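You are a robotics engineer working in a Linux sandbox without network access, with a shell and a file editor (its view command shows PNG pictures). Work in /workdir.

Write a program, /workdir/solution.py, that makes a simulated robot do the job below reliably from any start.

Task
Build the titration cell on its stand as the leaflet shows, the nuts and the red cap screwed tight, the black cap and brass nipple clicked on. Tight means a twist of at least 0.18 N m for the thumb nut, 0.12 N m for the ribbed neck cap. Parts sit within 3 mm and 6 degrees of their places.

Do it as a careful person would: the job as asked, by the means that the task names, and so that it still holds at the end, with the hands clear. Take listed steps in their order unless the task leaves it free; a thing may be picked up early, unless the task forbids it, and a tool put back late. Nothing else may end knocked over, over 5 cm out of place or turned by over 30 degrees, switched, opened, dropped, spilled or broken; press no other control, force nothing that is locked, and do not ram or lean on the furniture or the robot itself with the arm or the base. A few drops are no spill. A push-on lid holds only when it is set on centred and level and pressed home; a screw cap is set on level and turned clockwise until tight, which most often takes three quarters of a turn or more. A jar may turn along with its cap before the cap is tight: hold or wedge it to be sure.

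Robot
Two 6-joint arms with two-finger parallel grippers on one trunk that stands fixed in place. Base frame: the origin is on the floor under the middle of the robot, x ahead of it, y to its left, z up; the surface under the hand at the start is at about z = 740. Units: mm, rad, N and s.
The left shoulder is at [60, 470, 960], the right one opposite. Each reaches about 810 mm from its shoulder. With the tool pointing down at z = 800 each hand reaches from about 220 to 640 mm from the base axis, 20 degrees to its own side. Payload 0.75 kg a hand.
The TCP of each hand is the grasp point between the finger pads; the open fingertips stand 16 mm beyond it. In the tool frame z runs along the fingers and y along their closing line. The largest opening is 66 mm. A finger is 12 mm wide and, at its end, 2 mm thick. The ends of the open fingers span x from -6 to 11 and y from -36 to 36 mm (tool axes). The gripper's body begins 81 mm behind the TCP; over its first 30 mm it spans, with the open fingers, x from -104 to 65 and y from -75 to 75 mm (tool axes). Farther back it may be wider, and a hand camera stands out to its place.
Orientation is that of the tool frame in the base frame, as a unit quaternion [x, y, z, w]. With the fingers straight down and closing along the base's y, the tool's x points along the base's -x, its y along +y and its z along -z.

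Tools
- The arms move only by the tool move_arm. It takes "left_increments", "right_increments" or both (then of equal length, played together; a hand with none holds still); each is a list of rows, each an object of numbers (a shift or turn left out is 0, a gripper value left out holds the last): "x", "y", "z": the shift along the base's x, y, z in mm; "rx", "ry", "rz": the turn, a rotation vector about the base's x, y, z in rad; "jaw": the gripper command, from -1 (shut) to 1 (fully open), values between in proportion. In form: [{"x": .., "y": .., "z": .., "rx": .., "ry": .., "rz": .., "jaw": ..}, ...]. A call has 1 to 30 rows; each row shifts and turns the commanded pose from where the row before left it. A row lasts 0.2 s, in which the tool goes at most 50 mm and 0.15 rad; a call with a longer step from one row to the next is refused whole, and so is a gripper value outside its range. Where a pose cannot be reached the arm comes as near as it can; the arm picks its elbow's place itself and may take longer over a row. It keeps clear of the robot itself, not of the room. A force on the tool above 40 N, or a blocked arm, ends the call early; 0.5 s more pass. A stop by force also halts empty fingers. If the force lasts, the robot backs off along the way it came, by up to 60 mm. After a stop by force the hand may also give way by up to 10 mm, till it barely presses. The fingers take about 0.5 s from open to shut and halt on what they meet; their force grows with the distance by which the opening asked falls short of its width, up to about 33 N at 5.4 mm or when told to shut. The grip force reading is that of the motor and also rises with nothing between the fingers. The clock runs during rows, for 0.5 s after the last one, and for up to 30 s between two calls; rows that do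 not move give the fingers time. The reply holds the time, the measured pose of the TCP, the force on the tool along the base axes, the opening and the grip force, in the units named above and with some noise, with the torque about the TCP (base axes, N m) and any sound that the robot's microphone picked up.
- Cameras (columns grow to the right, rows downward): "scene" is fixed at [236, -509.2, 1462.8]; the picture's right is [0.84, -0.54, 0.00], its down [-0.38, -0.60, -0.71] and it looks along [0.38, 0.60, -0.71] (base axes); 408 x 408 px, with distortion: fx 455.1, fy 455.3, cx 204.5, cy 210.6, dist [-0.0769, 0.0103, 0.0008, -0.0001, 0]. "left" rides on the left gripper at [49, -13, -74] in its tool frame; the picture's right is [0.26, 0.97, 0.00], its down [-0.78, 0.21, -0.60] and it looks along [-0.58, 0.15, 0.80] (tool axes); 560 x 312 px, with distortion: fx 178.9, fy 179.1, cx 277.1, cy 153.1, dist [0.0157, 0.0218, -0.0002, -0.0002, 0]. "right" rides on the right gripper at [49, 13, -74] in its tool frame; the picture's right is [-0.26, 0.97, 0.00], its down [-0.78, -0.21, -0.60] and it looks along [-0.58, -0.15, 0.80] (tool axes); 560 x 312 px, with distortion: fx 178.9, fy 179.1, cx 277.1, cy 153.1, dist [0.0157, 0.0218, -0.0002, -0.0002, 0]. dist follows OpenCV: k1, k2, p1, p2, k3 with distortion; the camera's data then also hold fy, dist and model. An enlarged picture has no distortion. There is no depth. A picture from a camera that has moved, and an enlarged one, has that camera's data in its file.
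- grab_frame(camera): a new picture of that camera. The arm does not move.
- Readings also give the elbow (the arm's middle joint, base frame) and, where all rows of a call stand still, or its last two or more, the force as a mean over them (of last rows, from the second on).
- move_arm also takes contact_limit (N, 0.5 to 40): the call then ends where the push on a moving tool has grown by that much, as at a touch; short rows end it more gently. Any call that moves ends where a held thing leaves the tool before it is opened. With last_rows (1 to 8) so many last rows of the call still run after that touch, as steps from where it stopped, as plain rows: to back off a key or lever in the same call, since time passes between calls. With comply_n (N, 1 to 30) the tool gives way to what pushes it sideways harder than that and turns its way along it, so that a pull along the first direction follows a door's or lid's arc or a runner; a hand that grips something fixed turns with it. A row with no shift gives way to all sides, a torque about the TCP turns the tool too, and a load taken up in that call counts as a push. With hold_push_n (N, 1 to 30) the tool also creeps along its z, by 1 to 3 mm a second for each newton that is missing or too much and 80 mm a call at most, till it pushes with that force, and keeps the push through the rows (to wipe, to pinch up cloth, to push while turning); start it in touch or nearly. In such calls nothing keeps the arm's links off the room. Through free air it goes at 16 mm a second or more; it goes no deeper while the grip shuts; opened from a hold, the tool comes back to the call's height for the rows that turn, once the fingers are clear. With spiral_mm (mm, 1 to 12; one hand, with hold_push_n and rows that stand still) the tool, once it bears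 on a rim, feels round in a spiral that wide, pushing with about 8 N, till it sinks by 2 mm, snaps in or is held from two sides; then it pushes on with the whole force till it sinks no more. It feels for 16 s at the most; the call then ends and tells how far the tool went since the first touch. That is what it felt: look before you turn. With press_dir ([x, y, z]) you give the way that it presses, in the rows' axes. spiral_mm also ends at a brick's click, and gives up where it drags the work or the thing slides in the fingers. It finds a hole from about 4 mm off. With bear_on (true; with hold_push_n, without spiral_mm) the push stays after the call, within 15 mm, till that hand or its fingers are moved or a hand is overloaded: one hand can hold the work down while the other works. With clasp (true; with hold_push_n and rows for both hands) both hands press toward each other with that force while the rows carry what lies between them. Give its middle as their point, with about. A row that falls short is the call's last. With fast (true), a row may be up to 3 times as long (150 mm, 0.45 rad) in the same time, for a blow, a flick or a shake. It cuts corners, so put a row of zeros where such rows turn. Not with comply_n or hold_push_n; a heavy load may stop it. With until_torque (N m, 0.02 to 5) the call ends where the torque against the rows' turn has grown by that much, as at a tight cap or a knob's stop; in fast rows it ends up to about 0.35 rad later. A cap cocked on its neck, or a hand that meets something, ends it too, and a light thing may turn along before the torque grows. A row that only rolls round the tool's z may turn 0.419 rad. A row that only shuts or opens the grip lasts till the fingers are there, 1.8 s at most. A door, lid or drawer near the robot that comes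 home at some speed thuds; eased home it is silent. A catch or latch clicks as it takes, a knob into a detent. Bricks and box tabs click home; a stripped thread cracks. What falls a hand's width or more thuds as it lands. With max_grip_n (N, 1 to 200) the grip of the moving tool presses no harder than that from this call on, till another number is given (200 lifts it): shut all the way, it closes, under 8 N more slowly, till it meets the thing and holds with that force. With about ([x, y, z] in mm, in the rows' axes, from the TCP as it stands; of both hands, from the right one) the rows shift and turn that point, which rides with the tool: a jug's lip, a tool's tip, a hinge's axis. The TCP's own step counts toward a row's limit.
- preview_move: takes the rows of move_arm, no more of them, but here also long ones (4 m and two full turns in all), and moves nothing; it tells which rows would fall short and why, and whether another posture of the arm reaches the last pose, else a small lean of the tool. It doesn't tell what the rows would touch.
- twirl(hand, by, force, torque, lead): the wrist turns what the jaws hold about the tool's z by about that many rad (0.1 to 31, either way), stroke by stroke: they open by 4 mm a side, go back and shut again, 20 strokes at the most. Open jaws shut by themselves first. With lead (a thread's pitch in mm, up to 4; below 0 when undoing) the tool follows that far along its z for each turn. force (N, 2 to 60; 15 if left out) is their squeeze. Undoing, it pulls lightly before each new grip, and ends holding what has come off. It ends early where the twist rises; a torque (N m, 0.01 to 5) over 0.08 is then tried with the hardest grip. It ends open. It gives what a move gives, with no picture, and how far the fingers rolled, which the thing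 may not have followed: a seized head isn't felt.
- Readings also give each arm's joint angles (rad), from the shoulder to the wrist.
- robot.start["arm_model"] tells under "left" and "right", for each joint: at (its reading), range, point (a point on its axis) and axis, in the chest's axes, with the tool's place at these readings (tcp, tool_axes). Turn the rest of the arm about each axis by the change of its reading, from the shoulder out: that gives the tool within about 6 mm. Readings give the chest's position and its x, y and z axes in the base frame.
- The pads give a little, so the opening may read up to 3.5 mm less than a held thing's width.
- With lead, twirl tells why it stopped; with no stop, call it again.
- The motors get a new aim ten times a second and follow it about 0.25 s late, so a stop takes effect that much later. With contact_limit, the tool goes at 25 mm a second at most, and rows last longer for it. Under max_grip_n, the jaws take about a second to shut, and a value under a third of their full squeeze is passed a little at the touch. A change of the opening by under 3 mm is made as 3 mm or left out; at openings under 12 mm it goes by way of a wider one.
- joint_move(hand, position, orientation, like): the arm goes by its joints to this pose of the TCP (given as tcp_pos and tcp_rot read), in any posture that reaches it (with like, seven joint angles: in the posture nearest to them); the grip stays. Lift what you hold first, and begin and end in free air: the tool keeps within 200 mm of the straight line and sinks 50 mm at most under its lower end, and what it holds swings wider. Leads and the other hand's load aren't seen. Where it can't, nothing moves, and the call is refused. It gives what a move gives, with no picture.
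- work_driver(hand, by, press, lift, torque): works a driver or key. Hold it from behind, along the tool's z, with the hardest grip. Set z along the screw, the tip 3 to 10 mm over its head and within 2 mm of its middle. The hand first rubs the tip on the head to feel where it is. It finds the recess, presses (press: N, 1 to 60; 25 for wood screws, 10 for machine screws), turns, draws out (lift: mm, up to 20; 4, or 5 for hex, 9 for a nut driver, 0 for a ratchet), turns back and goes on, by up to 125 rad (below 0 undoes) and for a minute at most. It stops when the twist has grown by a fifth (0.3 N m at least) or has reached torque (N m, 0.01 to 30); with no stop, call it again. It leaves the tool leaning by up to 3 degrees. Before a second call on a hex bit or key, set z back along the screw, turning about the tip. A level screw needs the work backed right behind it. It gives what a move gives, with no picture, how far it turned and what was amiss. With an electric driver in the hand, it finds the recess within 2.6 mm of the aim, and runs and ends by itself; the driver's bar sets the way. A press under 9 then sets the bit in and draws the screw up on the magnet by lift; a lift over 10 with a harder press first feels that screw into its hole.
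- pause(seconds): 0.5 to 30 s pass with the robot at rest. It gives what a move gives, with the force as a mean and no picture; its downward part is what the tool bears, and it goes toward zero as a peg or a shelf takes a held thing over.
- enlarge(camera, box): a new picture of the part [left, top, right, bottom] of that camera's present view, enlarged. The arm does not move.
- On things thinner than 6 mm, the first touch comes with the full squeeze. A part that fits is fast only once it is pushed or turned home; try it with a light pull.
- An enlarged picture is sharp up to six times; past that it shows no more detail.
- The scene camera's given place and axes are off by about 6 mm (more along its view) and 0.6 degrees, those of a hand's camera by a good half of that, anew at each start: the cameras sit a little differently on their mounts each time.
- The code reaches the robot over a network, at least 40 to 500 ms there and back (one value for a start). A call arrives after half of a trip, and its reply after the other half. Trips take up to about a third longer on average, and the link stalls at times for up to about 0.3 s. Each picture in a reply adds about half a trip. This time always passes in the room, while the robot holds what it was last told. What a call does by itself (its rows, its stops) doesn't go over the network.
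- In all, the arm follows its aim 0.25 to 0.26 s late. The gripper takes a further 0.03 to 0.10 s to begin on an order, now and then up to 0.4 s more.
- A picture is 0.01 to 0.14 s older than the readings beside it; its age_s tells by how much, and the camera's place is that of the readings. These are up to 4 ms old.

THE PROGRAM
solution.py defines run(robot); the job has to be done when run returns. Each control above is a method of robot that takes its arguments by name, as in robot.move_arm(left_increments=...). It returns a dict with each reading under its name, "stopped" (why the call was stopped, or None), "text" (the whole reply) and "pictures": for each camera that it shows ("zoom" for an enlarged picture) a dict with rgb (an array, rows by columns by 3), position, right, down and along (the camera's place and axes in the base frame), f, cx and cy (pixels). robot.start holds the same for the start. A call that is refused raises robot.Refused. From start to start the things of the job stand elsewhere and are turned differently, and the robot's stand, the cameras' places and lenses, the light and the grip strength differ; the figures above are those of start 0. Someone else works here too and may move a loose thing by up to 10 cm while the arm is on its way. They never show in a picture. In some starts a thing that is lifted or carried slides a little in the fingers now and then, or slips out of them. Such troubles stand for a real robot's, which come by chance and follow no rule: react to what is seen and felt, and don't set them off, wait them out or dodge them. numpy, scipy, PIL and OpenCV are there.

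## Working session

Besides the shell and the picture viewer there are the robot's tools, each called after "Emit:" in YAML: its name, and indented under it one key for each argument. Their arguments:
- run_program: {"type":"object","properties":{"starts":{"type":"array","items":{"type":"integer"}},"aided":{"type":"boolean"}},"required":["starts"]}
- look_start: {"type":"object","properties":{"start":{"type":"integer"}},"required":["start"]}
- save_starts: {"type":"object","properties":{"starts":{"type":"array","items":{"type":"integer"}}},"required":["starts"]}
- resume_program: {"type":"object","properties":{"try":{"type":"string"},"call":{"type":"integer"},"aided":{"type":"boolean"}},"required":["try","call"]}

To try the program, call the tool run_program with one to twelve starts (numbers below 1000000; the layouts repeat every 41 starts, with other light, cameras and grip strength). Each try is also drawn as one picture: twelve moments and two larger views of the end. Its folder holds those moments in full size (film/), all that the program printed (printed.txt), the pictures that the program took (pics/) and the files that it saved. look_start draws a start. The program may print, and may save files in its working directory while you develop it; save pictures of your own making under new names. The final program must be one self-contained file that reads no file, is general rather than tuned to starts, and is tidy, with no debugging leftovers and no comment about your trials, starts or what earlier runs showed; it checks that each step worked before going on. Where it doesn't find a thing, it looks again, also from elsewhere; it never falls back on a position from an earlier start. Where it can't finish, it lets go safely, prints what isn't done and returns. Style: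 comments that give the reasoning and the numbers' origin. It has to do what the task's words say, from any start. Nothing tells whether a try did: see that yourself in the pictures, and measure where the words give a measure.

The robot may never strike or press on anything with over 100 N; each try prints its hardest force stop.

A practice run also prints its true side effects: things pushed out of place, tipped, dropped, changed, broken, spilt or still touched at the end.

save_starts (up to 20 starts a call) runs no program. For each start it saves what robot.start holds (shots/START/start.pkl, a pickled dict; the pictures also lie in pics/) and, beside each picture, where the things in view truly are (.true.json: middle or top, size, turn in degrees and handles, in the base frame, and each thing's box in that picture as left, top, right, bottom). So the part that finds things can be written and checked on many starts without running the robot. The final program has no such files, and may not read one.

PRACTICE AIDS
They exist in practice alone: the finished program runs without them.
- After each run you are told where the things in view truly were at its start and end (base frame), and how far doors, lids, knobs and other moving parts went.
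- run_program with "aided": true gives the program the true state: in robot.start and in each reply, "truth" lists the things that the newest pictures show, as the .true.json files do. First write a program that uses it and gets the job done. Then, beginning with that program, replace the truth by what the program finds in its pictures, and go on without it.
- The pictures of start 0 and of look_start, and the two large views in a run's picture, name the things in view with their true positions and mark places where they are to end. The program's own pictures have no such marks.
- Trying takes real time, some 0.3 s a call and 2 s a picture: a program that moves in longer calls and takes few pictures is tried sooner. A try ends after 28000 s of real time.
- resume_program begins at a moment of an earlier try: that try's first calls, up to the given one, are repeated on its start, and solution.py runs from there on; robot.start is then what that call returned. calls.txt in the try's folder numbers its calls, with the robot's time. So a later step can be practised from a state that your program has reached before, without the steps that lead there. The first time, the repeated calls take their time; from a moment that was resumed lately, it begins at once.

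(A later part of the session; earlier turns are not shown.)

```bash
cd /workdir; cat src/10_geometry.py src/20_parts.py src/30_belief.py
```

```text
"""Builds the titration cell on its stand.

The parts fit with about 1 mm of play, while the arms' readings are off by
several mm and degrees. So nothing is done blind: outlines of the known parts
are fitted to enlarged pictures, and one filter learns from all fits where the
things are and how the arms and cameras err.

The bench is surveyed with the hand cameras, and the stand is drawn to where an
upright hand reaches its threads. Then each part, in the leaflet's order, is
taken, measured over its seat by both hands' cameras, lowered by feel and
looked at again. Threads are turned to a measured torque, and catches are
pressed until they are heard to snap. Whatever goes otherwise is a Hitch: the
part is sought anew and its step is done again.
"""
import collections
import contextlib
import itertools

import cv2
import numpy as np
from scipy.spatial import ConvexHull
from scipy.spatial.transform import Rotation

EY, EZ = np.eye(3)[1:]
DEG = np.pi / 180


class Trouble(Exception):
    """The job cannot go on; the text says why."""


class Hitch(Trouble):
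    """Something went otherwise than planned, which calls for a new look and a new try."""


# ----------------------------------------------------------------------------
# Geometry. Lengths are in mm and angles in rad; a pose is a pair (p, R).
# ----------------------------------------------------------------------------

def norm(v):
    return np.linalg.norm(v, axis=-1)


def unit(v):
    v = np.asarray(v, float)
    return v / np.maximum(norm(v), 1e-12)[..., None]


def wrap(angle):
    return (angle + np.pi) % (2 * np.pi) - np.pi


def turn(w):
    """The rotation matrix of a rotation vector."""
    return cv2.Rodrigues(np.asarray(w, float))[0]


def rotvec(R):
    return Rotation.from_matrix(R).as_rotvec()


def ry(angle):
    c, s = np.cos(angle), np.sin(angle)
    return np.array([[c, 0, s], [0, 1, 0], [-s, 0, c]])


def rz(angle):
    c, s = np.cos(angle), np.sin(angle)
    return np.array([[c, -s, 0], [s, c, 0], [0, 0, 1]])


def bearing(v):
    return np.arctan2(v[1], v[0])


def swing(a, b):
    """The shortest rotation that takes the direction a to the direction b."""
    axis = np.cross(a, b)
    return turn(unit(axis) * np.arctan2(norm(axis), np.dot(a, b)))


def lean(R):
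    """The angle between a frame's z and its parent's."""
    return np.arccos(np.clip(R[2, 2], -1, 1))


def tool(azimuth, tilt, roll=0.0):
    """A hand pointing down, its fingers then swung out by tilt toward azimuth."""
    return rz(azimuth) @ ry(np.pi - tilt) @ rz(roll)


def twist_map(p, R, about):
    """Takes a small shift and turn of the point p, in the axes R, to the
    shift of the point `about` and the turn, in the base's axes."""
    return np.block([[R, np.cross(R.T, about - p).T], [np.zeros((3, 3)), R]])


class Lathe:
    """A solid of revolution about z: a closed profile of (radius, height),
    running outward along the bottom, up the outside and back over the top.

    glass: hides nothing.  plain: corners that leave no line in a picture.
    lines: further circles that do.  drawn=False: only blocks views and moves.
    """

    def __init__(self, profile, at=(0, 0, 0), glass=False, plain=(), lines=(), drawn=True):
        self.profile, self.at = np.array(profile, float), np.array(at, float)
        self.glass, self.plain, self.lines, self.drawn = glass, plain, lines, drawn
        self.sides = np.roll(self.profile, -1, 0) - self.profile
        self.radius = self.profile[:, 0].max()
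        self.corners = self.at + list(itertools.product(
            (-self.radius, self.radius), (-self.radius, self.radius),
            (self.profile[:, 1].min(), self.profile[:, 1].max())))

    def edges(self, eye, step):
        """Points, tangents and outward normals of its circles and its outline."""
        def ring(r, z, normal, a):
            c, s = np.cos(a), np.sin(a)
            return (np.stack([r * c, r * s, z + 0 * a], 1), np.stack([-s, c, 0 * a], 1),
                    np.stack([normal[0] * c, normal[0] * s, normal[1] + 0 * a], 1))

        def around(r):
            count = max(12, int(2 * np.pi * r / step))
            return (np.arange(count) + 0.5) * 2 * np.pi / count

        eye = eye - self.at
        normals = unit(self.sides[:, ::-1] * [1, -1])
        found = [ring(r, z, (0.7, 0.7), around(r)) for r, z in self.lines]
        for i, ((r, z), side, normal) in enumerate(zip(self.profile, self.sides, normals)):
            if r > 0 and i not in self.plain:
                found.append(ring(r, z, unit(normal + normals[i - 1]), around(r)))
            # The outline of a cone is the two lines where a ray just grazes it.
            if side[1] > 0.5 * step:
                cos = (r - normal[1] * (eye[2] - z) / normal[0]) / max(norm(eye[:2]), 1e-6)
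                count = max(1, int(norm(side) / step))
                k = (np.arange(count) + 0.5) / count
                for sign in (1, -1) if abs(cos) < 1 else ():
                    a = np.full(count, bearing(eye) + sign * np.arccos(cos))
                    P, _, N = ring(r + k * side[0], z + k * side[1], normal, a)
                    found.append((P, ring(0, 0, unit(side), a)[2], N))
        P, T, N = (np.vstack(a) for a in zip(*found))
        return P + self.at, T, N

    def hides(self, eye, P):
        """Which of the sight lines from the eye to the points it cuts."""
        hidden = np.zeros(len(P), bool)
        o, d = eye - self.at, P - eye
        dd, od, oo = (d[:, :2] ** 2).sum(1) + 1e-9, d[:, :2] @ o[:2], o[:2] @ o[:2]
        near = np.flatnonzero(oo - od * od / dd < self.radius ** 2)
        if self.glass or not len(near):
            return hidden
        dd, od, dz = dd[near], od[near], d[near, 2] + 1e-9
        for (r0, z0), (r1, z1) in zip(self.profile, self.profile + self.sides):
            if abs(z1 - z0) < 1e-6:
                t = (z0 - o[2]) / dz
                rr = oo + 2 * t * od + t * t * dd
                hidden[near] |= (t > 0) & (t < 1) & ((rr - r0 * r0) * (rr - r1 * r1) < 0)
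            elif r0 + r1 > 0:
                k = (r1 - r0) / (z1 - z0)
                m = r0 + k * (o[2] - z0)
                a, b = dd - (k * dz) ** 2 + 1e-12, od - m * k * dz
                square = b * b - a * (oo - m * m)
                for sign in (1, -1):
                    t = (sign * np.sqrt(np.maximum(square, 0)) - b) / a
                    z = o[2] + t * dz
                    hidden[near] |= (square > 0) & (t > 0) & (t < 1) & ((z - z0) * (z - z1) < 0)
        return hidden

    def distance(self, P):
        """From the points to its surface; below zero inside."""
        d = (np.c_[norm((P - self.at)[:, :2]), P[:, 2] - self.at[2]])[:, None] - self.profile
        t = np.clip((d * self.sides).sum(2) / ((self.sides ** 2).sum(1) + 1e-9), 0, 1)
        level = d[..., 1] / (self.sides[:, 1] + 1e-9)
        crossed = (level >= 0) & (level < 1) & (d[..., 0] < level * self.sides[:, 0])
        return norm(d - t[..., None] * self.sides).min(1) * np.where(crossed.sum(1) % 2, -1, 1)


class Hull:
    """The convex solid spanned by some corners. It blocks views and moves."""
    drawn = False

    def __init__(self, corners):
        self.corners = np.array(corners, float)
        self.mesh = ConvexHull(self.corners)
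        self.planes = np.unique(self.mesh.equations.round(6), axis=0)

    def hides(self, eye, P):
        rate = (P - eye) @ self.planes[:, :3].T + 1e-9
        t = -(self.planes[:, :3] @ eye + self.planes[:, 3]) / rate
        enter = np.where(rate < 0, t, 0).max(1)
        return np.maximum(enter, 0) < np.where(rate > 0, t, 1).min(1).clip(max=1)

    def distance(self, P):
        return (P @ self.planes[:, :3].T + self.planes[:, 3]).max(1)


class Block(Hull):
    """A box between two corners. Rounded edges show only as its outline."""

    def __init__(self, low, high, drawn=True, rounding=0.0):
        self.middle, self.half = np.add(high, low) / 2, np.subtract(high, low) / 2
        self.drawn, self.rounding = drawn, rounding
        signs = np.array(list(itertools.product((1, -1), repeat=3)))
        super().__init__(np.vstack([self.middle + signs * (self.half - rounding * (1 - axis))
                                    for axis in np.eye(3)[:3 if rounding else 1]]))

    def edges(self, eye, step):
        found, axes, inner = [(np.zeros((0, 3)),) * 3], np.eye(3), self.half - self.rounding
        for a, s1, s2 in itertools.product(range(3), (1, -1), (1, -1)):
            count = max(1, int(2 * inner[a] / step))
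            k = (2 * np.arange(count)[:, None] + 1) / count - 1
            side = s1 * axes[a - 1] + s2 * axes[a - 2]
            at, normal = self.middle + side * inner, 0.7 * side
            if self.rounding:
                normal = unit(np.cross(axes[a], at - eye))
                normal *= np.sign(normal @ side)
            if (normal * side >= 0).all():
                found.append((at + self.rounding * normal + k * axes[a] * inner, axes[a] + 0 * k, normal + 0 * k))
        return tuple(np.vstack(a) for a in zip(*found))

    def distance(self, P):
        out = abs(P - self.middle) - self.half
        return norm(np.maximum(out, 0)) + np.minimum(out.max(1), 0)


def skin(solid, step):
    """Points about `step` apart on a solid's surface."""
    found = []
    if isinstance(solid, Lathe):
        for corner, side in zip(solid.profile, solid.sides):
            for r, z in np.linspace(corner, corner + side, 2 + int(norm(side) / step))[1:]:
                a = np.linspace(0, 2 * np.pi, 1 + int(2 * np.pi * r / step), endpoint=False)
                found.append(solid.at + np.c_[r * np.cos(a), r * np.sin(a), z + 0 * a])
        return np.vstack(found)
    for triangle in solid.corners[solid.mesh.simplices]:
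        n = 1 + int(2 * norm(triangle - triangle[[1, 2, 0]]).max() / step)
        found.append(np.array([(i, j, n - i - j) for i in range(n + 1) for j in range(n + 1 - i)]) / n @ triangle)
    P = np.vstack(found)
    return np.vstack([solid.corners, P[np.unique((P // step).astype(int), axis=0, return_index=True)[1]]])


# ----------------------------------------------------------------------------
# The parts. Their sizes were measured by fitting outlines to enlarged pictures.
# A part's origin lies on its axis, in the face that bears it when it is fitted.
# ----------------------------------------------------------------------------

TABLE = 740.0


class Grip:
    """Where the fingers take a thing.

    band: the heights between which they may hold it.  width: its thickness there.
    at: the upright line that they close on.  wall: or the radius of a wall round
    that line.
    """

    def __init__(self, band, width, at=(0, 0), wall=0.0):
        self.band, self.width, self.at, self.wall = band, width, at, wall

    def places(self, R):
        """For a hand turned so in the thing's axes, where it has the middle of its
        pads (x = 3.5) on the line and their lowest corner at the foot of the band.
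        The tips go well past the line; short of it they squeeze a round thing out."""
        low, high = self.band
        middle, past, cos, sin = (low + min(high, low + 16)) / 2, 8, -R[2, 2], norm(R[:2, 2])
        if self.wall and abs(cos) < 0.6:
            return []      # the rest of the wall is in the inner finger's way
        if cos > 0.5:
            past = max((middle - low - 5 * sin) / cos, 4.5)
            middle = low + 5 * sin + past * cos
        return [[*self.at, middle] - R @ [3.5, y, 16 - past] for y in {self.wall, -self.wall}]


class Kind:
    """What is alike in all things of one sort.

    colour: what catches the eye on it, if anything does.  patch: the middle and
    radius of that, if it is not the whole.  keyed: its turn about z matters.
    bold: how strong its edges are against those of most things.
    """

    def __init__(self, solids, grip=None, colour=None, patch=None, keyed=False, bold=1.0):
        self.solids, self.grip, self.colour, self.keyed, self.bold = solids, grip, colour, keyed, bold
        self.skin = np.vstack([skin(s, 3 + np.ptp(s.corners[:, 0]) / 30) for s in solids])
        self.foot, self.top = self.skin[:, 2].min(), self.skin[:, 2].max()
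        self.radius = norm(self.skin[:, :2]).max()
        self.patch = np.array(patch or (0, 0, (self.foot + self.top) / 2, self.radius))

    def rests(self):
        """The turns in which it can lie on a level top: upright, on its side, upside
        down. On an end it stays only if it may lean by 11 degrees without toppling."""
        if self.keyed:
            return [np.eye(3)]
        outline = np.c_[norm(self.skin[:, :2]), self.skin[:, 2] - self.skin[:, 2].mean()].round(2)
        hull, faces = ConvexHull(np.vstack([outline, outline * [-1, 1]])), []
        for ends, (out, up, offset) in zip(hull.points[hull.simplices], hull.equations):
            along = ends @ [up, -out]
            faces.append((min(-along.min(), along.max()) / -offset, np.arctan2(out, -up)))
        side = max(face for face in faces if 1 < face[1] < 2.1)[1]
        ends = [abs(angle) for margin, angle in faces if margin > 0.2 and abs(np.sin(angle)) < 0.01]
        return [ry(angle) for angle in sorted([side, *ends])]

    def leans(self):
        """First guesses for how it lies when it is propped up on something."""
        return [np.eye(3)] if self.keyed else [ry(angle * DEG) for angle in range(10, 180, 20)]


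def tube(bore, outside, low, high, **options):
    return Lathe([(bore, low), (outside, low), (outside, high), (bore, high)], **options)


def rod(*outline, **options):
    """A solid through these (radius, height) corners, from the bottom up."""
    return Lathe([(0, outline[0][1]), *outline, (0, outline[-1][1])], **options)


def mark(radius, height, x, y):
    """A circle that shows on a face."""
    return Lathe([(0, height - 0.1), (radius, height), (0, height)], (x, y, 0), glass=True)


# Colours as View.tints measures them against the bench top.
BLACK, BLUE, BRASS = (0.05, -0.03, -0.42), (-0.39, 0.54, -0.3), (0.27, -0.72, -0.18)
GREEN, ORANGE, RED = (-0.65, -0.45, -0.33), (0.63, -1.0, -0.12), (1.05, 0.0, -0.25)
PALE_BLUE, TAN, YELLOW = (-0.19, 0.28, -0.16), (0.18, -0.32, -0.11), (0.24, -1.22, -0.17)

PORTS = {"green": (-16.5, -16.5), "yellow": (16.5, 16.5), "blue": (-16.5, 16.5)}
NECK = (16.5, -16.5)
POSTS = ((-55, 0), (55, 0))

STAND = Kind([Block((-74.9, -64.8, 0), (74.9, 64.8, 40), rounding=3.8),
              Lathe([(26.53, 40), (33.8, 40), (33.8, 52), (28.45, 52), (26.53, 50)])]
             + [rod((3.95, 40), (3.95, 144.7), (2.8, 147), at=(*at, 0)) for at in POSTS],
             Grip((43, 52), 7.3, wall=30.15), BLACK, (0, 0, 47, 40), keyed=True)
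TRAY = Kind([Block((-105.4, -52.4, 0), (110, 47.9, 10))], None, PALE_BLUE, (0, 0, 10, 70), keyed=True)
RACK = Kind([Block((-105, -20, 78), (105, 20, 89.7)), Block((-105, -35, 0), (105, 35, 7)),
             Block((-105, -20, 7), (-97, 20, 78)), Block((97, -20, 7), (105, 20, 78))],
            None, YELLOW, (75, 0, 102, 12), keyed=True)      # its patch is the indicator in it
LEAFLET = Kind([Block((0, -211, 0), (3, 211, 303))], keyed=True)

HEAD = Kind([Block((-37, -37, 0), (37, 37, 14)), Block((37, -17, 0), (71, 17, 14)),
             Block((-71, -17, 0), (-37, 17, 14)), tube(5.3, 7.5, 14, 28, at=(*NECK, 0), plain=(0,))]
            + [mark(4.6, 14, *at) for at in POSTS]
            + [mark(r, 14, *at) for at in PORTS.values() for r in (8.63, 14.45)],
            Grip((16.5, 28), 15.5, at=NECK), YELLOW, (*PORTS["yellow"], 14, 18), keyed=True)
CUP = Kind([Lathe([(0, 0), (25, 0), (25, 16), (33, 28), (33, 74.6), (31, 74.6), (31, 29), (23, 17), (23, 3), (0, 3)],
                  glass=True, plain=(2, 3, 5, 6, 7, 8), lines=[(33, z) for z in (34.5, 46.5, 58.5)])],
           Grip((62, 74.6), 3.5, wall=32), bold=0.85)
GASKET = Kind([Lathe([(35.2, -6), (37.4, -6), (37.4, 3.9), (30.2, 3.9), (30.2, 0), (35.2, 0)])],
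              Grip((-0.3, 3.9), 7.2, wall=33.8), ORANGE, (0, 0, 0, 45), bold=1.2)
SPACER = Kind([Lathe([(4.4, 0), (8.95, 0), (8.95, 79.3), (6.2, 79.3), (4.4, 77)])], Grip((52, 75), 17.8),
              patch=(0, 0, 40, 24))
STIR_BAR = Kind([rod((2.2, 0), (3.85, 1.3), (4.45, 4), (4.45, 21), (3.85, 23.7), (2.2, 25), plain=(3, 4))],
                Grip((8, 17), 8.9), patch=(0, 0, 12.5, 9))
NUT = Kind([Lathe([(4.32, 0), (7.8, 0), (7.8, 5), (13.7, 5), (13.7, 15.9), (4.32, 15.9)])],
           Grip((3.5, 15.7), 27.6), BLACK)
SEPTUM = Kind([rod((3.4, -9.15), (4.44, -8.2), (4.44, 0), (7.32, 0), (7.32, 5.7))], Grip((0, 5.7), 14.6), TAN)
RED_CAP = Kind([Lathe([(8.3, 0), (12.42, 0), (12.42, 19.75), (4.4, 19.75), (4.4, 16.3), (8.3, 16.3)])],
               Grip((6, 19.7), 24.8), RED)
SLEEVE = Kind([Lathe([(5.65, -12.1), (7.1, -12.1), (8.23, -11.07), (8.23, 0), (10.46, 0), (10.46, 8.85), (7.2, 8.85),
                      (5.65, 7.35)])], Grip((1.5, 8.8), 20.9))
GAS_INLET = Kind([rod((8.8, 0), (8.8, 19.8), (3.85, 19.8), (3.85, 26.7), (2.8, 27.9)),
                  rod((2.6, -74.1), (2.6, -25.6), (5.3, -22), (5.3, 0))], Grip((6, 19.7), 17.7), GREEN, (0, 0, 10, 11))
INDICATOR = Kind([rod((8.88, 0), (8.88, 23.75), (3.9, 23.75), (3.9, 30.7), (2.9, 31.9)),
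                  rod((3.6, -72.1), (5.15, -70.7), (5.15, 0), glass=True)],
                 Grip((8, 23.7), 17.8), YELLOW, (0, 0, 12, 11))
GENERATOR = Kind([Lathe([(0, 0), (9.38, 0), (9.38, 26.9), (6.2, 26.9), (5, 25.7), (5, 14), (0, 14)],
                        lines=[(9.38, 13.1)]),
                  rod((3.3, -74.4), (5.19, -72.9), (5.19, 0), glass=True)],
                 Grip((10, 26.9), 18.8), BLUE, (0, 0, 13, 11))
NIPPLE = Kind([Lathe([(4.2, 0), (7.35, 0), (7.35, 12.9), (2.8, 12.9), (2.8, 21.5), (2.25, 24.8), (0, 24.8), (0, 9),
                      (4.2, 9)], plain=(4,), lines=[(7.35, 9.05)])], Grip((3, 12.7), 15), BRASS)
BLACK_CAP = Kind([Lathe([(4.2, 0), (7.97, 0), (7.97, 14.9), (6, 17), (0, 17), (0, 9), (4.2, 9)],
                        lines=[(7.97, 8.6)])], Grip((3.5, 14.9), 15.9), BLACK)
BEAD_TUBE = Kind([rod((3.7, -11.3), (4.7, -10.6), (4.7, 0), (8.15, 0), (10.45, 3.8), (10.45, 33.9), (7.85, 37.8),
                      plain=(5, 6)), tube(5.42, 7.75, 37.8, 47.8, glass=True)],
                 Grip((14, 32), 21), patch=(0, 0, 18, 18))
STOPPER = Kind([rod((3.9, -9.5), (4.74, -8.8), (4.74, 0), (7.85, 0), (7.85, 10.6), (6.6, 11.75))],
               Grip((2, 10.6), 15.7), bold=0.96)

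# The tray's pockets, 55 mm apart and 6 deep, and the rack's holes, 50 mm apart.
POCKETS = {"first sleeve": (SLEEVE, -82.5, -27.5), "second sleeve": (SLEEVE, -27.5, -27.5),
           "third sleeve": (SLEEVE, 27.5, -27.5), "septum": (SEPTUM, 82.5, -27.5),
           "first spacer": (SPACER, -82.5, 27.5), "second spacer": (SPACER, -27.5, 27.5),
           "stir bar": (STIR_BAR, 27.5, 27.5), "stopper": (STOPPER, 82.5, 27.5)}
HOLES = {"gas inlet": (GAS_INLET, -75), "generator": (GENERATOR, -25),
         "bead tube": (BEAD_TUBE, 25), "indicator": (INDICATOR, 75)}
# In the order of the search: what has been found is not taken for something smaller.
LOOSE = {"head": HEAD, "gasket": GASKET, "red cap": RED_CAP, "first nut": NUT, "second nut": NUT,
         "black cap": BLACK_CAP, "nipple": NIPPLE, "cup": CUP}

# The gripper in the tool's axes, carved from pictures of it. A finger's y
# counts from its inner face.
FINGER = Hull([(x, y, z) for z, xs, ys in (
    (16, (-1.5, 8.5), (0, 2)), (0, (-8, 12.5), (0, 8.5)), (-30, (-21, 22), (2, 22)),
    (-48, (-28, 30), (4, 25.5)), (-70, (-21, 22), (5, 27))) for x in xs for y in ys])
PALM = [Hull([(i * x, j * y, z) for x, y in ((22, 75), (38, 30)) for i in (1, -1) for j in (1, -1)
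              for z in (-70, -106)]),
        Block((-38, -32, -200), (38, 32, -106), drawn=False),
        Block((-104, -30, -150), (-38, 30, -92), drawn=False),
        Block((40, -24, -92), (63, 24, -68), drawn=False)]
FINGER_SKIN = np.vstack([(P := skin(FINGER, 2.5))[P[:, 2] > -5], (P := skin(FINGER, 6))[P[:, 2] <= -5]])
PALM_SKIN = np.vstack([skin(solid, 9) for solid in PALM])
LINK = rod((45, -45), (45, 345), drawn=False)


# ----------------------------------------------------------------------------
# What is known, and how well. One Kalman filter holds the errors of the arms'
# readings, of the cameras' mounts and of the place of every thing, so that
# each picture both finds things and calibrates the robot.
# ----------------------------------------------------------------------------

class Belief:
    def __init__(self):
        self.cov = np.zeros((0, 0))
        self.owners = []

    def enlist(self, owner, spread):
        first = len(self.cov)
        owner.belief, owner.states = self, slice(first, first + len(spread))
        self.cov = np.pad(self.cov, (0, len(spread)))
        self.owners.append(owner)
        self.reset(owner.states, spread)

    def reset(self, states, spread):
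        self.fade(states, 0.0, spread)

    def fade(self, states, keep, spread):
        """Keeps a share of what is known of these states; the rest is new chance."""
        self.cov[states] *= keep
        self.cov[:, states] *= keep
        self.cov[states, states] += (1 - keep ** 2) * np.diag(np.square(spread))

    def update(self, A, prior, found, information):
        """The quantities A x, whose covariance was `prior`, came out as
        `found` in a fit that added this much information."""
        gain = np.linalg.solve(prior, A @ self.cov).T
        after = np.linalg.inv(np.linalg.inv(prior) + information)
        change = gain @ found
        self.cov -= gain @ (prior - after) @ gain.T
        self.cov = (self.cov + self.cov.T) / 2
        for owner in self.owners:
            owner.absorb(change[owner.states])


class Frame:
    """A pose in a parent's axes; its six states are a shift and a turn."""

    def __init__(self, belief, parent, p, R, spread):
        self.parent, self.p, self.R = parent, np.array(p, float), np.array(R, float)
        belief.enlist(self, spread)

    def base(self):
        return self.parent.pose() if self.parent else (np.zeros(3), np.eye(3))

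    def pose(self):
        p, R = self.base()
        return p + R @ self.p, R @ self.R

    def point(self, *local):
        p, R = self.pose()
        return p + R @ local

    def jacobian(self, about):
        """How the states shift the point `about` of this frame, and turn it."""
        J = self.parent.jacobian(about) if self.parent else np.zeros((6, len(self.belief.cov)))
        p, R = self.base()
        J[:, self.states] += twist_map(p + R @ self.p, R, about)
        return J

    def absorb(self, change):
        self.p, self.R = self.p + change[:3], turn(change[3:]) @ self.R

    def put(self, parent, p, R, spread):
        self.parent, self.p, self.R = parent, np.array(p, float), np.array(R, float)
        self.belief.reset(self.states, spread)

    def hand_to(self, parent, spread):
        """Stays where it is, but goes with another parent from now on."""
        (p, R), (p0, R0) = self.pose(), parent.pose()
        self.put(parent, (p - p0) @ R0, R0.T @ R, spread)

    def loosen(self, spread):
        self.belief.cov[self.states, self.states] += np.diag(np.square(spread))

    def supports(self):
        """Itself, what it rests on, and so on down to the bench."""
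        return [self] + (self.parent.supports() if self.parent else [])

    def rides_on(self, other):
        return self is other or (self.parent is not None and self.parent.rides_on(other))


class Body:
    """Solids at a pose."""

    def __init__(self, solids, p, R):
        self.solids, self.p, self.R = solids, p, R
        self.corners = np.vstack([s.corners for s in solids]) @ R.T + p
        low, high = self.corners.min(0), self.corners.max(0)
        self.middle, self.size = (low + high) / 2, norm(high - low) / 2

    def moved(self, twist, about):
        W = turn(twist[3:])
        return Body(self.solids, about + W @ (self.p - about) + twist[:3], W @ self.R)

    def local(self, P):
        return (P - self.p) @ self.R

    def edges(self, eye, step):
        found = [s.edges(self.local(eye), step) for s in self.solids if s.drawn]
        P, T, N = (np.vstack(a) @ self.R.T for a in zip(*found))
        return P + self.p, T, N

    def hides(self, eye, P):
        hidden = np.zeros(len(P), bool)
        near = np.flatnonzero(norm(np.cross(unit(P - eye), self.middle - eye)) < self.size)
        for solid in self.solids if len(near) else ():
            hidden[near] |= solid.hides(self.local(eye), self.local(P[near]))
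        return hidden

    def clearance(self, P, far):
        """The least distance to the points, or `far` if that is less."""
        Q = self.local(P[norm(P - self.middle) < self.size + far])
        for solid in self.solids if len(Q) else ():
            near = ((Q > solid.corners.min(0) - far) & (Q < solid.corners.max(0) + far)).all(1)
            if near.any():
                far = min(far, solid.distance(Q[near]).min())
        return far


class Thing(Frame):
    """A thing of the job. Its home is the pocket or hole that it comes from, if any."""

    def __init__(self, belief, name, kind, home):
        super().__init__(belief, None, np.zeros(3), np.eye(3), np.zeros(6))
        self.name, self.kind, self.home = name, kind, home

    def body(self):
        return Body(self.kind.solids, *self.pose())
```

```bash
cd /workdir; cat src/40_arm.py src/60_bench.py
```

```text
# ----------------------------------------------------------------------------
# The arms.
# ----------------------------------------------------------------------------

# Link lengths and the upper arm's crook, as they follow from the joints'
# points in robot.start["arm_model"].
UPPER_ARM, FOREARM, HAND, CROOK = 305.85, 300.0, 199.8, 0.19597
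OPENING = 66.0

# How far the real hand may be from the readings. The task's "2 to 6 degrees"
# are mostly fixed offsets of the joints; then come bending under the arm's
# weight (rad per N m) and the shoulder's place and lean.
ARM_SPREAD = [0.035] * 6 + [0, 3e-4, 5e-4, 5e-3, 5e-3, 0] + [2, 2, 2, 0.004, 0.004, 0]
# What that model leaves over; it is new after about 100 mm of travel.
SLACK_SPREAD = [0.25] * 3 + [0.0015] * 3

# A joint stops short of its aim: it sags (rad per N m of weight), and its
# friction holds it back against the way it moves (rad, and rad per N m).
# These are first guesses; Arm.lag learns the rest from the readings.
SAG = np.array([0, -2.4, -1.3, -15, 0, 0]) / 1000
DRAG = np.array([2.6, 7.0, 7.5, 2.0, 3.0, 3.0]) / 1000
LOAD_DRAG = np.array([0, 1.2, 0, 0, 0, 0]) / 1000
# The joints' stiffness (N m per rad), from their lag while the hand presses.
STIFFNESS = np.array([180, 250, 550, 25, 40, 19])


class Arm:
    """Steers the real hand, not the command, and is the frame of that hand."""
    parent = None
    rides_on = Frame.rides_on
    point = Frame.point

    def __init__(self, robot, belief, side):
        self.robot, self.side, self.sign = robot, side, 1 if side == "right" else -1
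        model = robot.start["arm_model"][side]
        self.shoulder = np.add(model["point"][1], robot.start["chest position"])
        self.limits = np.delete(model["range"], 2, 0)      # the third joint is a dummy
        # Near a straight wrist its two rolls race each other, and the hand strays
        # from its readings by degrees. The wrist is therefore kept bent one way.
        self.limits[4, 0] = 0.31
        self.q = np.delete(model["at"], 2)
        self.gap, self.force = robot.start[side + "_finger_gap"], np.zeros(3)
        self.errors = np.zeros(len(ARM_SPREAD) + len(SLACK_SPREAD))
        belief.enlist(self, ARM_SPREAD + SLACK_SPREAD)
        self.way, self.lag = np.ones(6), np.zeros((2, 6))
        self.aim = self.command = self.other = None
        self.held = 0.0      # the opening with which it holds a thing
        self.shut = self.snapped = False

    # --- kinematics ---

    def chain(self, q):
        """The hand's pose, and each joint's axis and a point on it."""
        swung = rz(self.sign * q[0])
        elbow = self.shoulder + swung @ ry(q[1] + CROOK)[:, 2] * UPPER_ARM
        fore = swung @ ry(q[1] + q[2])
        wrist = elbow + fore[:, 2] * FOREARM
        rolled = fore @ rz(self.sign * q[3])
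        R = rolled @ ry(q[4]) @ rz(self.sign * q[5])
        axes = np.array([self.sign * EZ, swung[:, 1], swung[:, 1],
                         self.sign * fore[:, 2], rolled[:, 1], self.sign * R[:, 2]])
        pivots = np.array([self.shoulder, self.shoulder, elbow, wrist, wrist, wrist])
        return wrist + R[:, 2] * HAND, R, axes, pivots

    def rates(self, q):
        p, _, axes, pivots = self.chain(q)
        return np.vstack([np.cross(axes, p - pivots).T, axes.T])

    def weight(self, q):
        """Torque of the arm's weight at each joint (N m), from rough masses (kg)."""
        _, R, axes, pivots = self.chain(q)
        shoulder, elbow, wrist = pivots[1:4]
        places = np.array([(shoulder + elbow) / 2, (elbow + wrist) / 2, wrist, wrist + 80 * R[:, 2]])
        masses = np.array([1.2, 1.0, 0.4, 0.9]) * (np.arange(6)[:, None] <= [1, 2, 3, 5])
        moments = masses @ places - masses.sum(1)[:, None] * pivots
        return -9.81e-3 * (moments[:, 1] * axes[:, 0] - moments[:, 0] * axes[:, 1])

    def bent(self, q):
        return q + self.errors[:6] + self.errors[6:12] * self.weight(q)

    def pose(self, q=None):
        """Where the real hand is at these readings."""
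        p, R, _, _ = self.chain(self.bent(self.q if q is None else q))
        W, e = turn(self.errors[15:18]), self.errors
        return self.shoulder + W @ (p - self.shoulder) + e[12:15] + e[18:21], turn(e[21:]) @ W @ R

    def solve(self, p, R):
        """The readings at which the real hand has this pose; None if out of reach."""
        W, e = turn(self.errors[15:18]), self.errors
        R = W.T @ turn(-e[21:]) @ R
        wrist = (p - e[12:15] - e[18:21] - self.shoulder) @ W - R[:, 2] * HAND
        cos = (wrist @ wrist - UPPER_ARM ** 2 - FOREARM ** 2) / (2 * UPPER_ARM * FOREARM)
        # Nearly straight, the elbow answers a mm with a degree; folded up, the
        # hand comes too near the upper arm and the trunk.
        if not -0.75 < cos < 0.985:
            return None
        bend = np.arccos(cos)
        rise = (np.arctan2(norm(wrist[:2]), wrist[2])
                - np.arctan2(FOREARM * np.sin(bend), UPPER_ARM + FOREARM * cos))
        M = (rz(bearing(wrist)) @ ry(rise + bend)).T @ R
        q = np.array([self.sign * bearing(wrist), rise - CROOK, bend + CROOK,
                      self.sign * bearing(M[:, 2]), lean(M), self.sign * np.arctan2(M[2, 1], -M[2, 0])])
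        q = q - (self.bent(q) - q)
        return q if ((q > self.limits[:, 0] + 0.03) & (q < self.limits[:, 1] - 0.03)).all() else None

    def strain(self, q):
        """How awkward a posture is, counted like mm of clearance: a nearly straight elbow
        or wrist, a forearm rolled over, and most of all a joint with no way left to go."""
        if q is None:
            return np.inf
        bend, spare = q[2] - CROOK, np.minimum(q - self.limits[:, 0], self.limits[:, 1] - q).min()
        return (12 * max(0, 0.65 - bend) + 10 * max(0, 0.55 - q[4]) + 0.5 * abs(q[3])
                + 80 * max(0, 0.35 - bend, 0.13 - spare))

    def jacobian(self, about):
        J = np.zeros((6, len(self.belief.cov)))
        p = self.pose()[0]
        at_hand = twist_map(p, np.eye(3), about)
        joints = at_hand @ self.rates(self.bent(self.q))
        J[:, self.states] = np.hstack([joints, joints * self.weight(self.q),
                                       twist_map(self.shoulder, np.eye(3), about), at_hand])
        return J

    def absorb(self, change):
        self.errors += change

    def bodies(self, q=None):
        """Its two fingers, its palm and its two links."""
        q = self.q if q is None else q
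        (p, R), joints = self.pose(q), self.chain(self.bent(q))[3][1:4]
        return ([Body([FINGER], p + s * R[:, 1] * self.gap / 2, R * [1, s, 1]) for s in (1, -1)] + [Body(PALM, p, R)]
                + [Body([LINK], a, swing(EZ, unit(b - a))) for a, b in zip(joints, joints[1:])])

    def sharpened(self, q, p, R=None):
        """Joint readings come in whole mrad; a pose read with them is finer."""
        p0, R0, _, _ = self.chain(q)
        J = self.rates(q)
        A, b = [np.eye(6) / 4e-4, J[:3] / 0.08], [np.zeros(6), (p - p0) / 0.08]
        if R is not None:
            A, b = [np.eye(6) / 4e-3, J[:3] / 0.05, J[3:] / 2e-4], [b[0], (p - p0) / 0.05, rotvec(R @ R0.T) / 2e-4]
        return q + np.linalg.lstsq(np.vstack(A), np.concatenate(b), rcond=None)[0]

    def note(self, reply):
        q = self.sharpened(np.delete(reply[self.side + "_joint angles"], 2), reply[self.side + "_tcp_pos"])
        keep = np.exp(-norm(self.rates(q) @ (q - self.q) * [1, 1, 1, 200, 200, 200]) / 100)
        self.belief.fade(slice(self.states.stop - 6, self.states.stop), keep, SLACK_SPREAD)
        self.errors[18:] *= keep
        self.q, self.gap = q, reply[self.side + "_finger_gap"]
        self.force = np.array(reply.get(self.side + "_mean force", reply[self.side + "_ft_force"]))

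    # --- motion ---

    def call(self, name, **arguments):
        try:
            reply = getattr(self.robot, name)(**arguments)
        except self.robot.Refused as refusal:
            raise Hitch("the robot refused a move: %s" % refusal)
        self.note(reply)
        self.other.note(reply)
        self.snapped |= "snap" in reply["text"]
        return reply

    def lead(self, q, push=np.zeros(3)):
        """By how much the aim has to be ahead for the joints to come to q and push so.
        A goal beyond what the hand touches would not do for a push: the shoulder
        stays behind, the wrist goes on, and the push is askew."""
        weight = self.weight(q)
        return (SAG * weight + self.way * (DRAG + LOAD_DRAG * abs(weight))
                + (self.lag[0] * (1 - self.way) + self.lag[1] * (1 + self.way)) / 2
                + push @ self.rates(q)[:3] / 1000 / STIFFNESS)

    def relax(self):
        """Aims at where the hand would stay without friction, so that it neither
        presses on what it holds nor creeps when it is shaken."""
        self.way = np.zeros(6)
        self.send(self.rows([self.q + self.lead(self.q)]))

    def anchor(self):
        """Rows only add to the command, which no reading gives. A joint move to where
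        the hand is makes the command known; where that fails, the reading is near it.
        An elbow that has snapped through is bent back on the way."""
        self.aim = self.q + self.lead(self.q) + max(CROOK + 0.15 - self.q[2], 0) * np.array([0, -0.5, 1, 0, -0.5, 0])
        p, R, _, _ = self.chain(self.aim)
        try:
            failed = self.call("joint_move", hand=self.side, position=p.tolist(),
                               orientation=Rotation.from_matrix(R).as_quat().tolist(),
                               like=np.insert(self.aim, 2, 0).tolist())["stopped"]
        except Hitch:
            failed = True
        self.aim = self.q if failed else self.aim
        self.command = self.chain(self.aim)[:2]

    def rows(self, aims, most=0.13):
        """Rows through these joint aims, split to stay under 50 mm and `most` rad."""
        rows = []
        for aim in aims:
            steps = np.array([self.rates(q) @ (aim - self.aim) for q in (self.aim, (self.aim + aim) / 2, aim)])
            count = 1 + int(max(norm(steps[:, :3]).max() / 42, norm(steps[:, 3:]).max() / most))
            for q in np.linspace(self.aim, aim, count + 1)[1:]:
                (p, R, _, _), (p0, R0) = self.chain(q), self.command
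                # Rounded as the robot rounds them, or the command would drift.
                shift, spin = (p - p0).round(1), (rotvec(R @ R0.T) / DEG).round(2) * DEG
                self.command = p0 + shift, turn(spin) @ R0
                rows.append(dict(zip(("x", "y", "z", "rx", "ry", "rz"), np.r_[shift, spin].tolist())))
            self.aim = aim
        return rows

    def send(self, rows, **options):
        for first in range(0, len(rows), 30):
            reply = self.call("move_arm", **{self.side + "_increments": rows[first:first + 30]}, **options)
            reply["stopped"] = reply["stopped"] or "out of reach" in reply["text"]
            if reply["stopped"]:
                self.anchor()
                break
        if self.gap < min(0.5 * self.held, 2.5):
            self.held = 0.0
            raise Hitch("it slipped out of the %s hand" % self.side)
        return reply

    def follow(self, path, learn=0.6, jaw=None, push=np.zeros(3)):
        """Through these readings, one to a row, with friction allowed for."""
        aims, last = [], self.q
        for q in path:
            self.way = np.where(abs(q - last) > 5e-4, np.sign(q - last), self.way)
            aims.append(q + self.lead(q, push))
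            last = q
        rows = self.rows(aims)
        if jaw is not None and not self.held:
            rows[0]["jaw"], self.shut = float(2 * jaw / OPENING - 1), False
        if self.send(rows)["stopped"]:
            raise Hitch("the %s arm was stopped on its way" % self.side)
        # Each aim also has some chance error, so only a share of a miss is learnt.
        miss = learn * np.clip(path[-1] - self.q, -0.02, 0.02)
        self.lag = np.clip(self.lag + miss * (0.75 + np.outer([-0.25, 0.25], self.way)), -0.05, 0.05)

    def bear(self, q, force):
        """Pushes straight down from q."""
        return self.send(self.rows([q + self.lead(q, -force * EZ)]))

    def roll(self, to, step, **options):
        """Turns the last joint alone, `step` rad to a row; the others rest on their friction."""
        return self.send(self.rows([np.r_[self.aim[:5], self.sign * to]], step), **options)

    def joint_path(self, start, goal, step=30):
        """Evenly in the joints, about `step` mm to a row."""
        change = goal - start
        span = max(norm(self.rates((start + goal) / 2)[:3] @ change), abs(change).max() * 250)
        return list(np.linspace(start, goal, 2 + int(span / step))[1:])

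    def line(self, start, goal, step=10):
        """Straight from one pose to another; None if some of it is out of reach."""
        shift, spin = goal[0] - start[0], rotvec(goal[1] @ start[1].T)
        count = 1 + int(max(norm(shift), norm(spin) * 150) / step)
        path = [self.solve(start[0] + k * shift, turn(k * spin) @ start[1])
                for k in np.arange(1, count + 1) / count]
        return None if any(q is None for q in path) else path

    def eased(self, path):
        """The same path with its last step drawn out, so that nothing overshoots."""
        before = path[-2] if len(path) > 1 else self.q
        return path[:-1] + [before + k * (path[-1] - before) for k in (0.6, 0.9, 1)]

    def jaw(self, opening):
        self.held, self.shut = 0.0, not opening
        self.send([{"jaw": float(2 * opening / OPENING - 1)}, {}])

    def let_go(self):
        if self.shut:
            self.jaw(min(self.gap + 10, OPENING))


# ----------------------------------------------------------------------------
# The bench: what stands where, how a hand gets somewhere, where to look from.
# ----------------------------------------------------------------------------

# The play of a part in a pocket or a hole.
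SLOT_SPREAD = [0.6, 0.6, 0.2, 0.015, 0.015, 0]


def compose(a, b):
    return a[0] + a[1] @ b[0], a[1] @ b[1]


def inverse(a):
    return -a[0] @ a[1], a[1].T


def raised(pose, height):
    return pose[0] + height * EZ, pose[1]


def backed(pose, length):
    """A hand drawn back along its fingers."""
    return pose[0] - length * pose[1][:, 2], pose[1]


class Seat:
    """Where a part belongs, on another or (with no base) on the bench, and how far
    above that it comes free. keyed: it may not be turned about the vertical.
    play: by how much the fingers open there."""

    def __init__(self, base, at, entry, R=np.eye(3), keyed=False, play=8.0):
        self.base, self.at, self.entry, self.R = base, np.array(at, float), entry, R
        self.keyed, self.play = keyed, play

    def pose(self, spin=0.0):
        p, R = self.base.pose() if self.base else (np.zeros(3), np.eye(3))
        return p + R @ self.at, rz(bearing(R[:, 0]) + spin) @ self.R


class Room:
    """What one hand, and what it carries, has to keep clear of. alone: for planning a
    place of work, which the other arm will leave.  berth: more room round all things."""
    # The robot keeps its arms apart, and off its trunk (which ends at x = 160), by
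    # their readings; these may be 25 mm off.
    ARMS_APART, TRUNK = 25, 170

    def __init__(self, bench, arm, skip=(), also=(), alone=False, berth=0):
        self.arm, self.berth, self.trunk = arm, berth, self.TRUNK + 15 * alone
        things = [t for t in bench.things if t not in skip]
        self.standing = [t.body() for t in things if not t.rides_on(arm)]
        self.other = [] if alone else arm.other.bodies() + list(also)
        self.cargo = [t.kind.skin @ t.R.T + t.p for t in things if t.parent is arm]

    def left(self, q, gap=None, far=25.0):
        """The clearance at these joint readings, if it is under `far`."""
        arm, aside = self.arm, EY * (self.arm.gap if gap is None else gap) / 2
        p, R = arm.pose(q)
        P = np.vstack([FINGER_SKIN + aside, FINGER_SKIN * [1, -1, 1] - aside, PALM_SKIN, *self.cargo]) @ R.T + p
        forearm = np.linspace(*arm.chain(arm.bent(q))[3][2:4], 8)
        far = min(far, P[:, 2].min() - TABLE, P[:, 0].min() - self.trunk)
        for bodies, extra in ((self.standing, self.berth), (self.other, self.ARMS_APART)):
            for body in bodies:
                if norm(body.middle - p) < body.size + 280:
                    far = body.clearance(P, far + extra) - extra
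                if body.corners[:, 2].max() > forearm[:, 2].min() - 100:
                    far = body.clearance(forearm, far + extra + LINK.radius) - extra - LINK.radius
        return far


class Bench:
    def __init__(self, robot):
        self.robot, self.belief = robot, Belief()
        self.named, self.things = {}, []      # all things, and those whose place is known
        self.left, self.right = self.arms = [Arm(robot, self.belief, side) for side in ("left", "right")]
        self.left.other, self.right.other = self.right, self.left
        self.scene = Camera(robot, self.belief, "scene", self.arms)
        for arm in self.arms:
            arm.camera = Camera(robot, self.belief, arm.side, self.arms, arm)
            arm.anchor()

    def add(self, name, kind, home=None):
        """A thing in its pocket or hole, or else about the middle of the bench."""
        thing = self.named[name] = Thing(self.belief, name, kind, home)
        thing.put(*((home.base, home.at) if home else (None, (480, 50, TABLE))), np.eye(3), SLOT_SPREAD)
        return thing

    def family(self, thing):
        return [t for t in self.named.values() if t.rides_on(thing)]

    # --- moving ---

    def rest(self, arm):
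        """High up at its own side, clear of the other arm's work."""
        return arm.solve(np.array([330, -arm.sign * 330, 1020.0]), tool(arm.sign * 0.5, 0.2))

    def shaft(self, arm, room, q):
        """Ways straight up from a posture, by rising height, that are no tighter than it."""
        ways, start, spare = [[q]], arm.pose(q), room.left(q)
        least = min(max(spare - 2.5, min(spare - 1, -1.5)), 12)
        for height in (30, 60, 100, 150, 210):
            last = arm.pose(ways[-1][-1])
            # Where the arm is too short to rise straight, the hand draws back as it rises.
            for back in (0, 20, 50):
                goal = last[0] + back * unit(arm.shoulder - last[0]) * [1, 1, 0]
                leg = arm.line(last, (np.r_[goal[:2], start[0][2] + height], start[1]), 12)
                if leg and min(room.left(s) for s in leg) > least:
                    ways.append(ways[-1] + leg)
                    break
            else:
                break
        return ways

    def back_out(self, arm, room):
        """A short move out of a tight place, in the direction that gains the most room."""
        p, R = arm.pose()
        legs = [arm.line((p, R), (p + 25 * unit(way), R), 6)
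                for way in itertools.product((0, -1, 1), (0, -1, 1), (1, 0)) if any(way)]
        if any(legs) and room.left(arm.q) < 12:
            arm.follow(max(filter(None, legs), key=lambda leg: np.mean([room.left(q) for q in leg])), learn=0)

    def go(self, arm, goal, jaw=None):
        """Up as far as need be, across with 18 mm to spare, and down to the goal."""
        if goal is None:
            raise Hitch("the %s hand cannot reach its goal" % arm.side)
        room, best = Room(self, arm), (2.0, None)
        gap = max(arm.gap, jaw or 0)

        def routes():
            yield [arm.q], [], [goal]
            ups, downs = self.shaft(arm, room, arm.q), self.shaft(arm, room, goal)
            pairs = sorted(itertools.product(ups, downs), key=lambda pair: len(pair[0]) + len(pair[1]))
            yield from ((up, [], down) for up, down in pairs[1:])
            yield from ((up, [self.rest(arm)], down) for up, down in pairs)

        for up, via, down in routes():
            stops, spare = [up[-1], *via, down[-1]], 18.0
            across = [q for a, b in zip(stops, stops[1:]) for q in arm.joint_path(a, b, 25)]
            for q in [up[-1], *across[::-1]]:
                spare = room.left(q, gap, spare)
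                if spare <= best[0]:
                    break
            else:
                best = spare, (up, across, down)
                if spare >= 18:
                    break
        if best[1] is None:
            self.back_out(arm, room)
            raise Hitch("the %s arm has no free way" % arm.side)
        up, across, down = best[1]
        if len(up) > 1:
            arm.follow(up[1:], learn=0)
        arm.follow(arm.eased(across), jaw=jaw)
        if len(down) > 1:
            arm.follow(arm.eased(down[-2::-1]))

    def park(self, arm):
        if abs(arm.q - self.rest(arm)).max() > 0.1:
            self.go(arm, self.rest(arm))

    # --- looking ---

    def blockers(self, view, skip=()):
        return view.hands + [t.body() for t in self.things if t not in skip]

    def vantage(self, arm, target, bodies, radius, unlike=(), also=(), near=190):
        """Goes where its camera sees most of the bodies within `radius` of the
        target, from a side unlike the given sight lines. False if nowhere."""
        room, camera, options = Room(self, arm, also=also), arm.camera, []
        jaw = None if arm.held else OPENING
        blockers = [b for b in room.standing + room.other[:5] if norm(b.middle - target) < b.size + 250]
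        sight = camera.R @ SIGHT
        for swung, tilt, distance in itertools.product(
                (0, -0.35, 0.35, -0.7, 0.7), (0.2, 0.45, 0.7, 0.9, 1.1), (near, near + 45, near + 100)):
            R = tool(bearing(target - arm.shoulder) + swung, tilt)
            q = arm.solve(target - R @ (camera.p + sight * distance), R)
            if q is not None:
                novelty = min([norm(np.cross(R @ sight, unit(line))) for line in unlike] + [0.9])
                worth = novelty * np.sin(1.2 * tilt + 0.6) * (near / distance) ** 0.5 - 0.02 * arm.strain(q)
                options.append((worth - 0.03 * abs(q - arm.q).max(), q, target - R @ sight * distance))
        best, best_q = 0.0, None
        for worth, q, eye in sorted(options, key=lambda option: -option[0]):
            if worth > best and room.left(q, jaw) >= 22:
                share = 1.0
                for body in bodies:
                    P, _, N = body.edges(eye, 2 + radius / 10)
                    P = (P + 0.05 * N + 0.8 * unit(eye - P))[norm(P - target) < radius]
                    P = P[~body.hides(eye, P)]
                    count = len(P)
                    for blocker in blockers:
                        P = P[~blocker.hides(eye, P)]
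                    share *= (len(P) + 1) / (count + 1)
                if worth * share > best:
                    best, best_q = worth * share, q
        if best_q is not None:
            self.go(arm, best_q, jaw)
        return best_q is not None

    def fit(self, view, *things, judged=1, least=0.4):
        """Lays the things on the view. True, and learnt from, if the first so many
        show edges along at least this share of their outline."""
        view.refresh()
        fit = Fit(view, things, self.blockers(view, things)).run()
        count = fit.count[:judged]
        good = count.sum() >= 12 and fit.support[:judged] @ count > least * count.sum()
        if good:
            fit.accept()
        return good

    def try_out(self, view, thing, guesses, spread):
        """Fits a thing from the best of some guesses (parent, p, R). True if it is there."""
        def merit(guess):
            thing.put(*guess, spread)
            fit = Fit(view, [thing], self.blockers(view, [thing])).run(2)
            # By chance, an outline lies on some edge along about a third of its length.
            return (fit.support[0] - 0.35) * fit.count[0]

        view.refresh()
        thing.put(*max(guesses, key=merit), spread)
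        return self.fit(view, thing, least=0.48)
```

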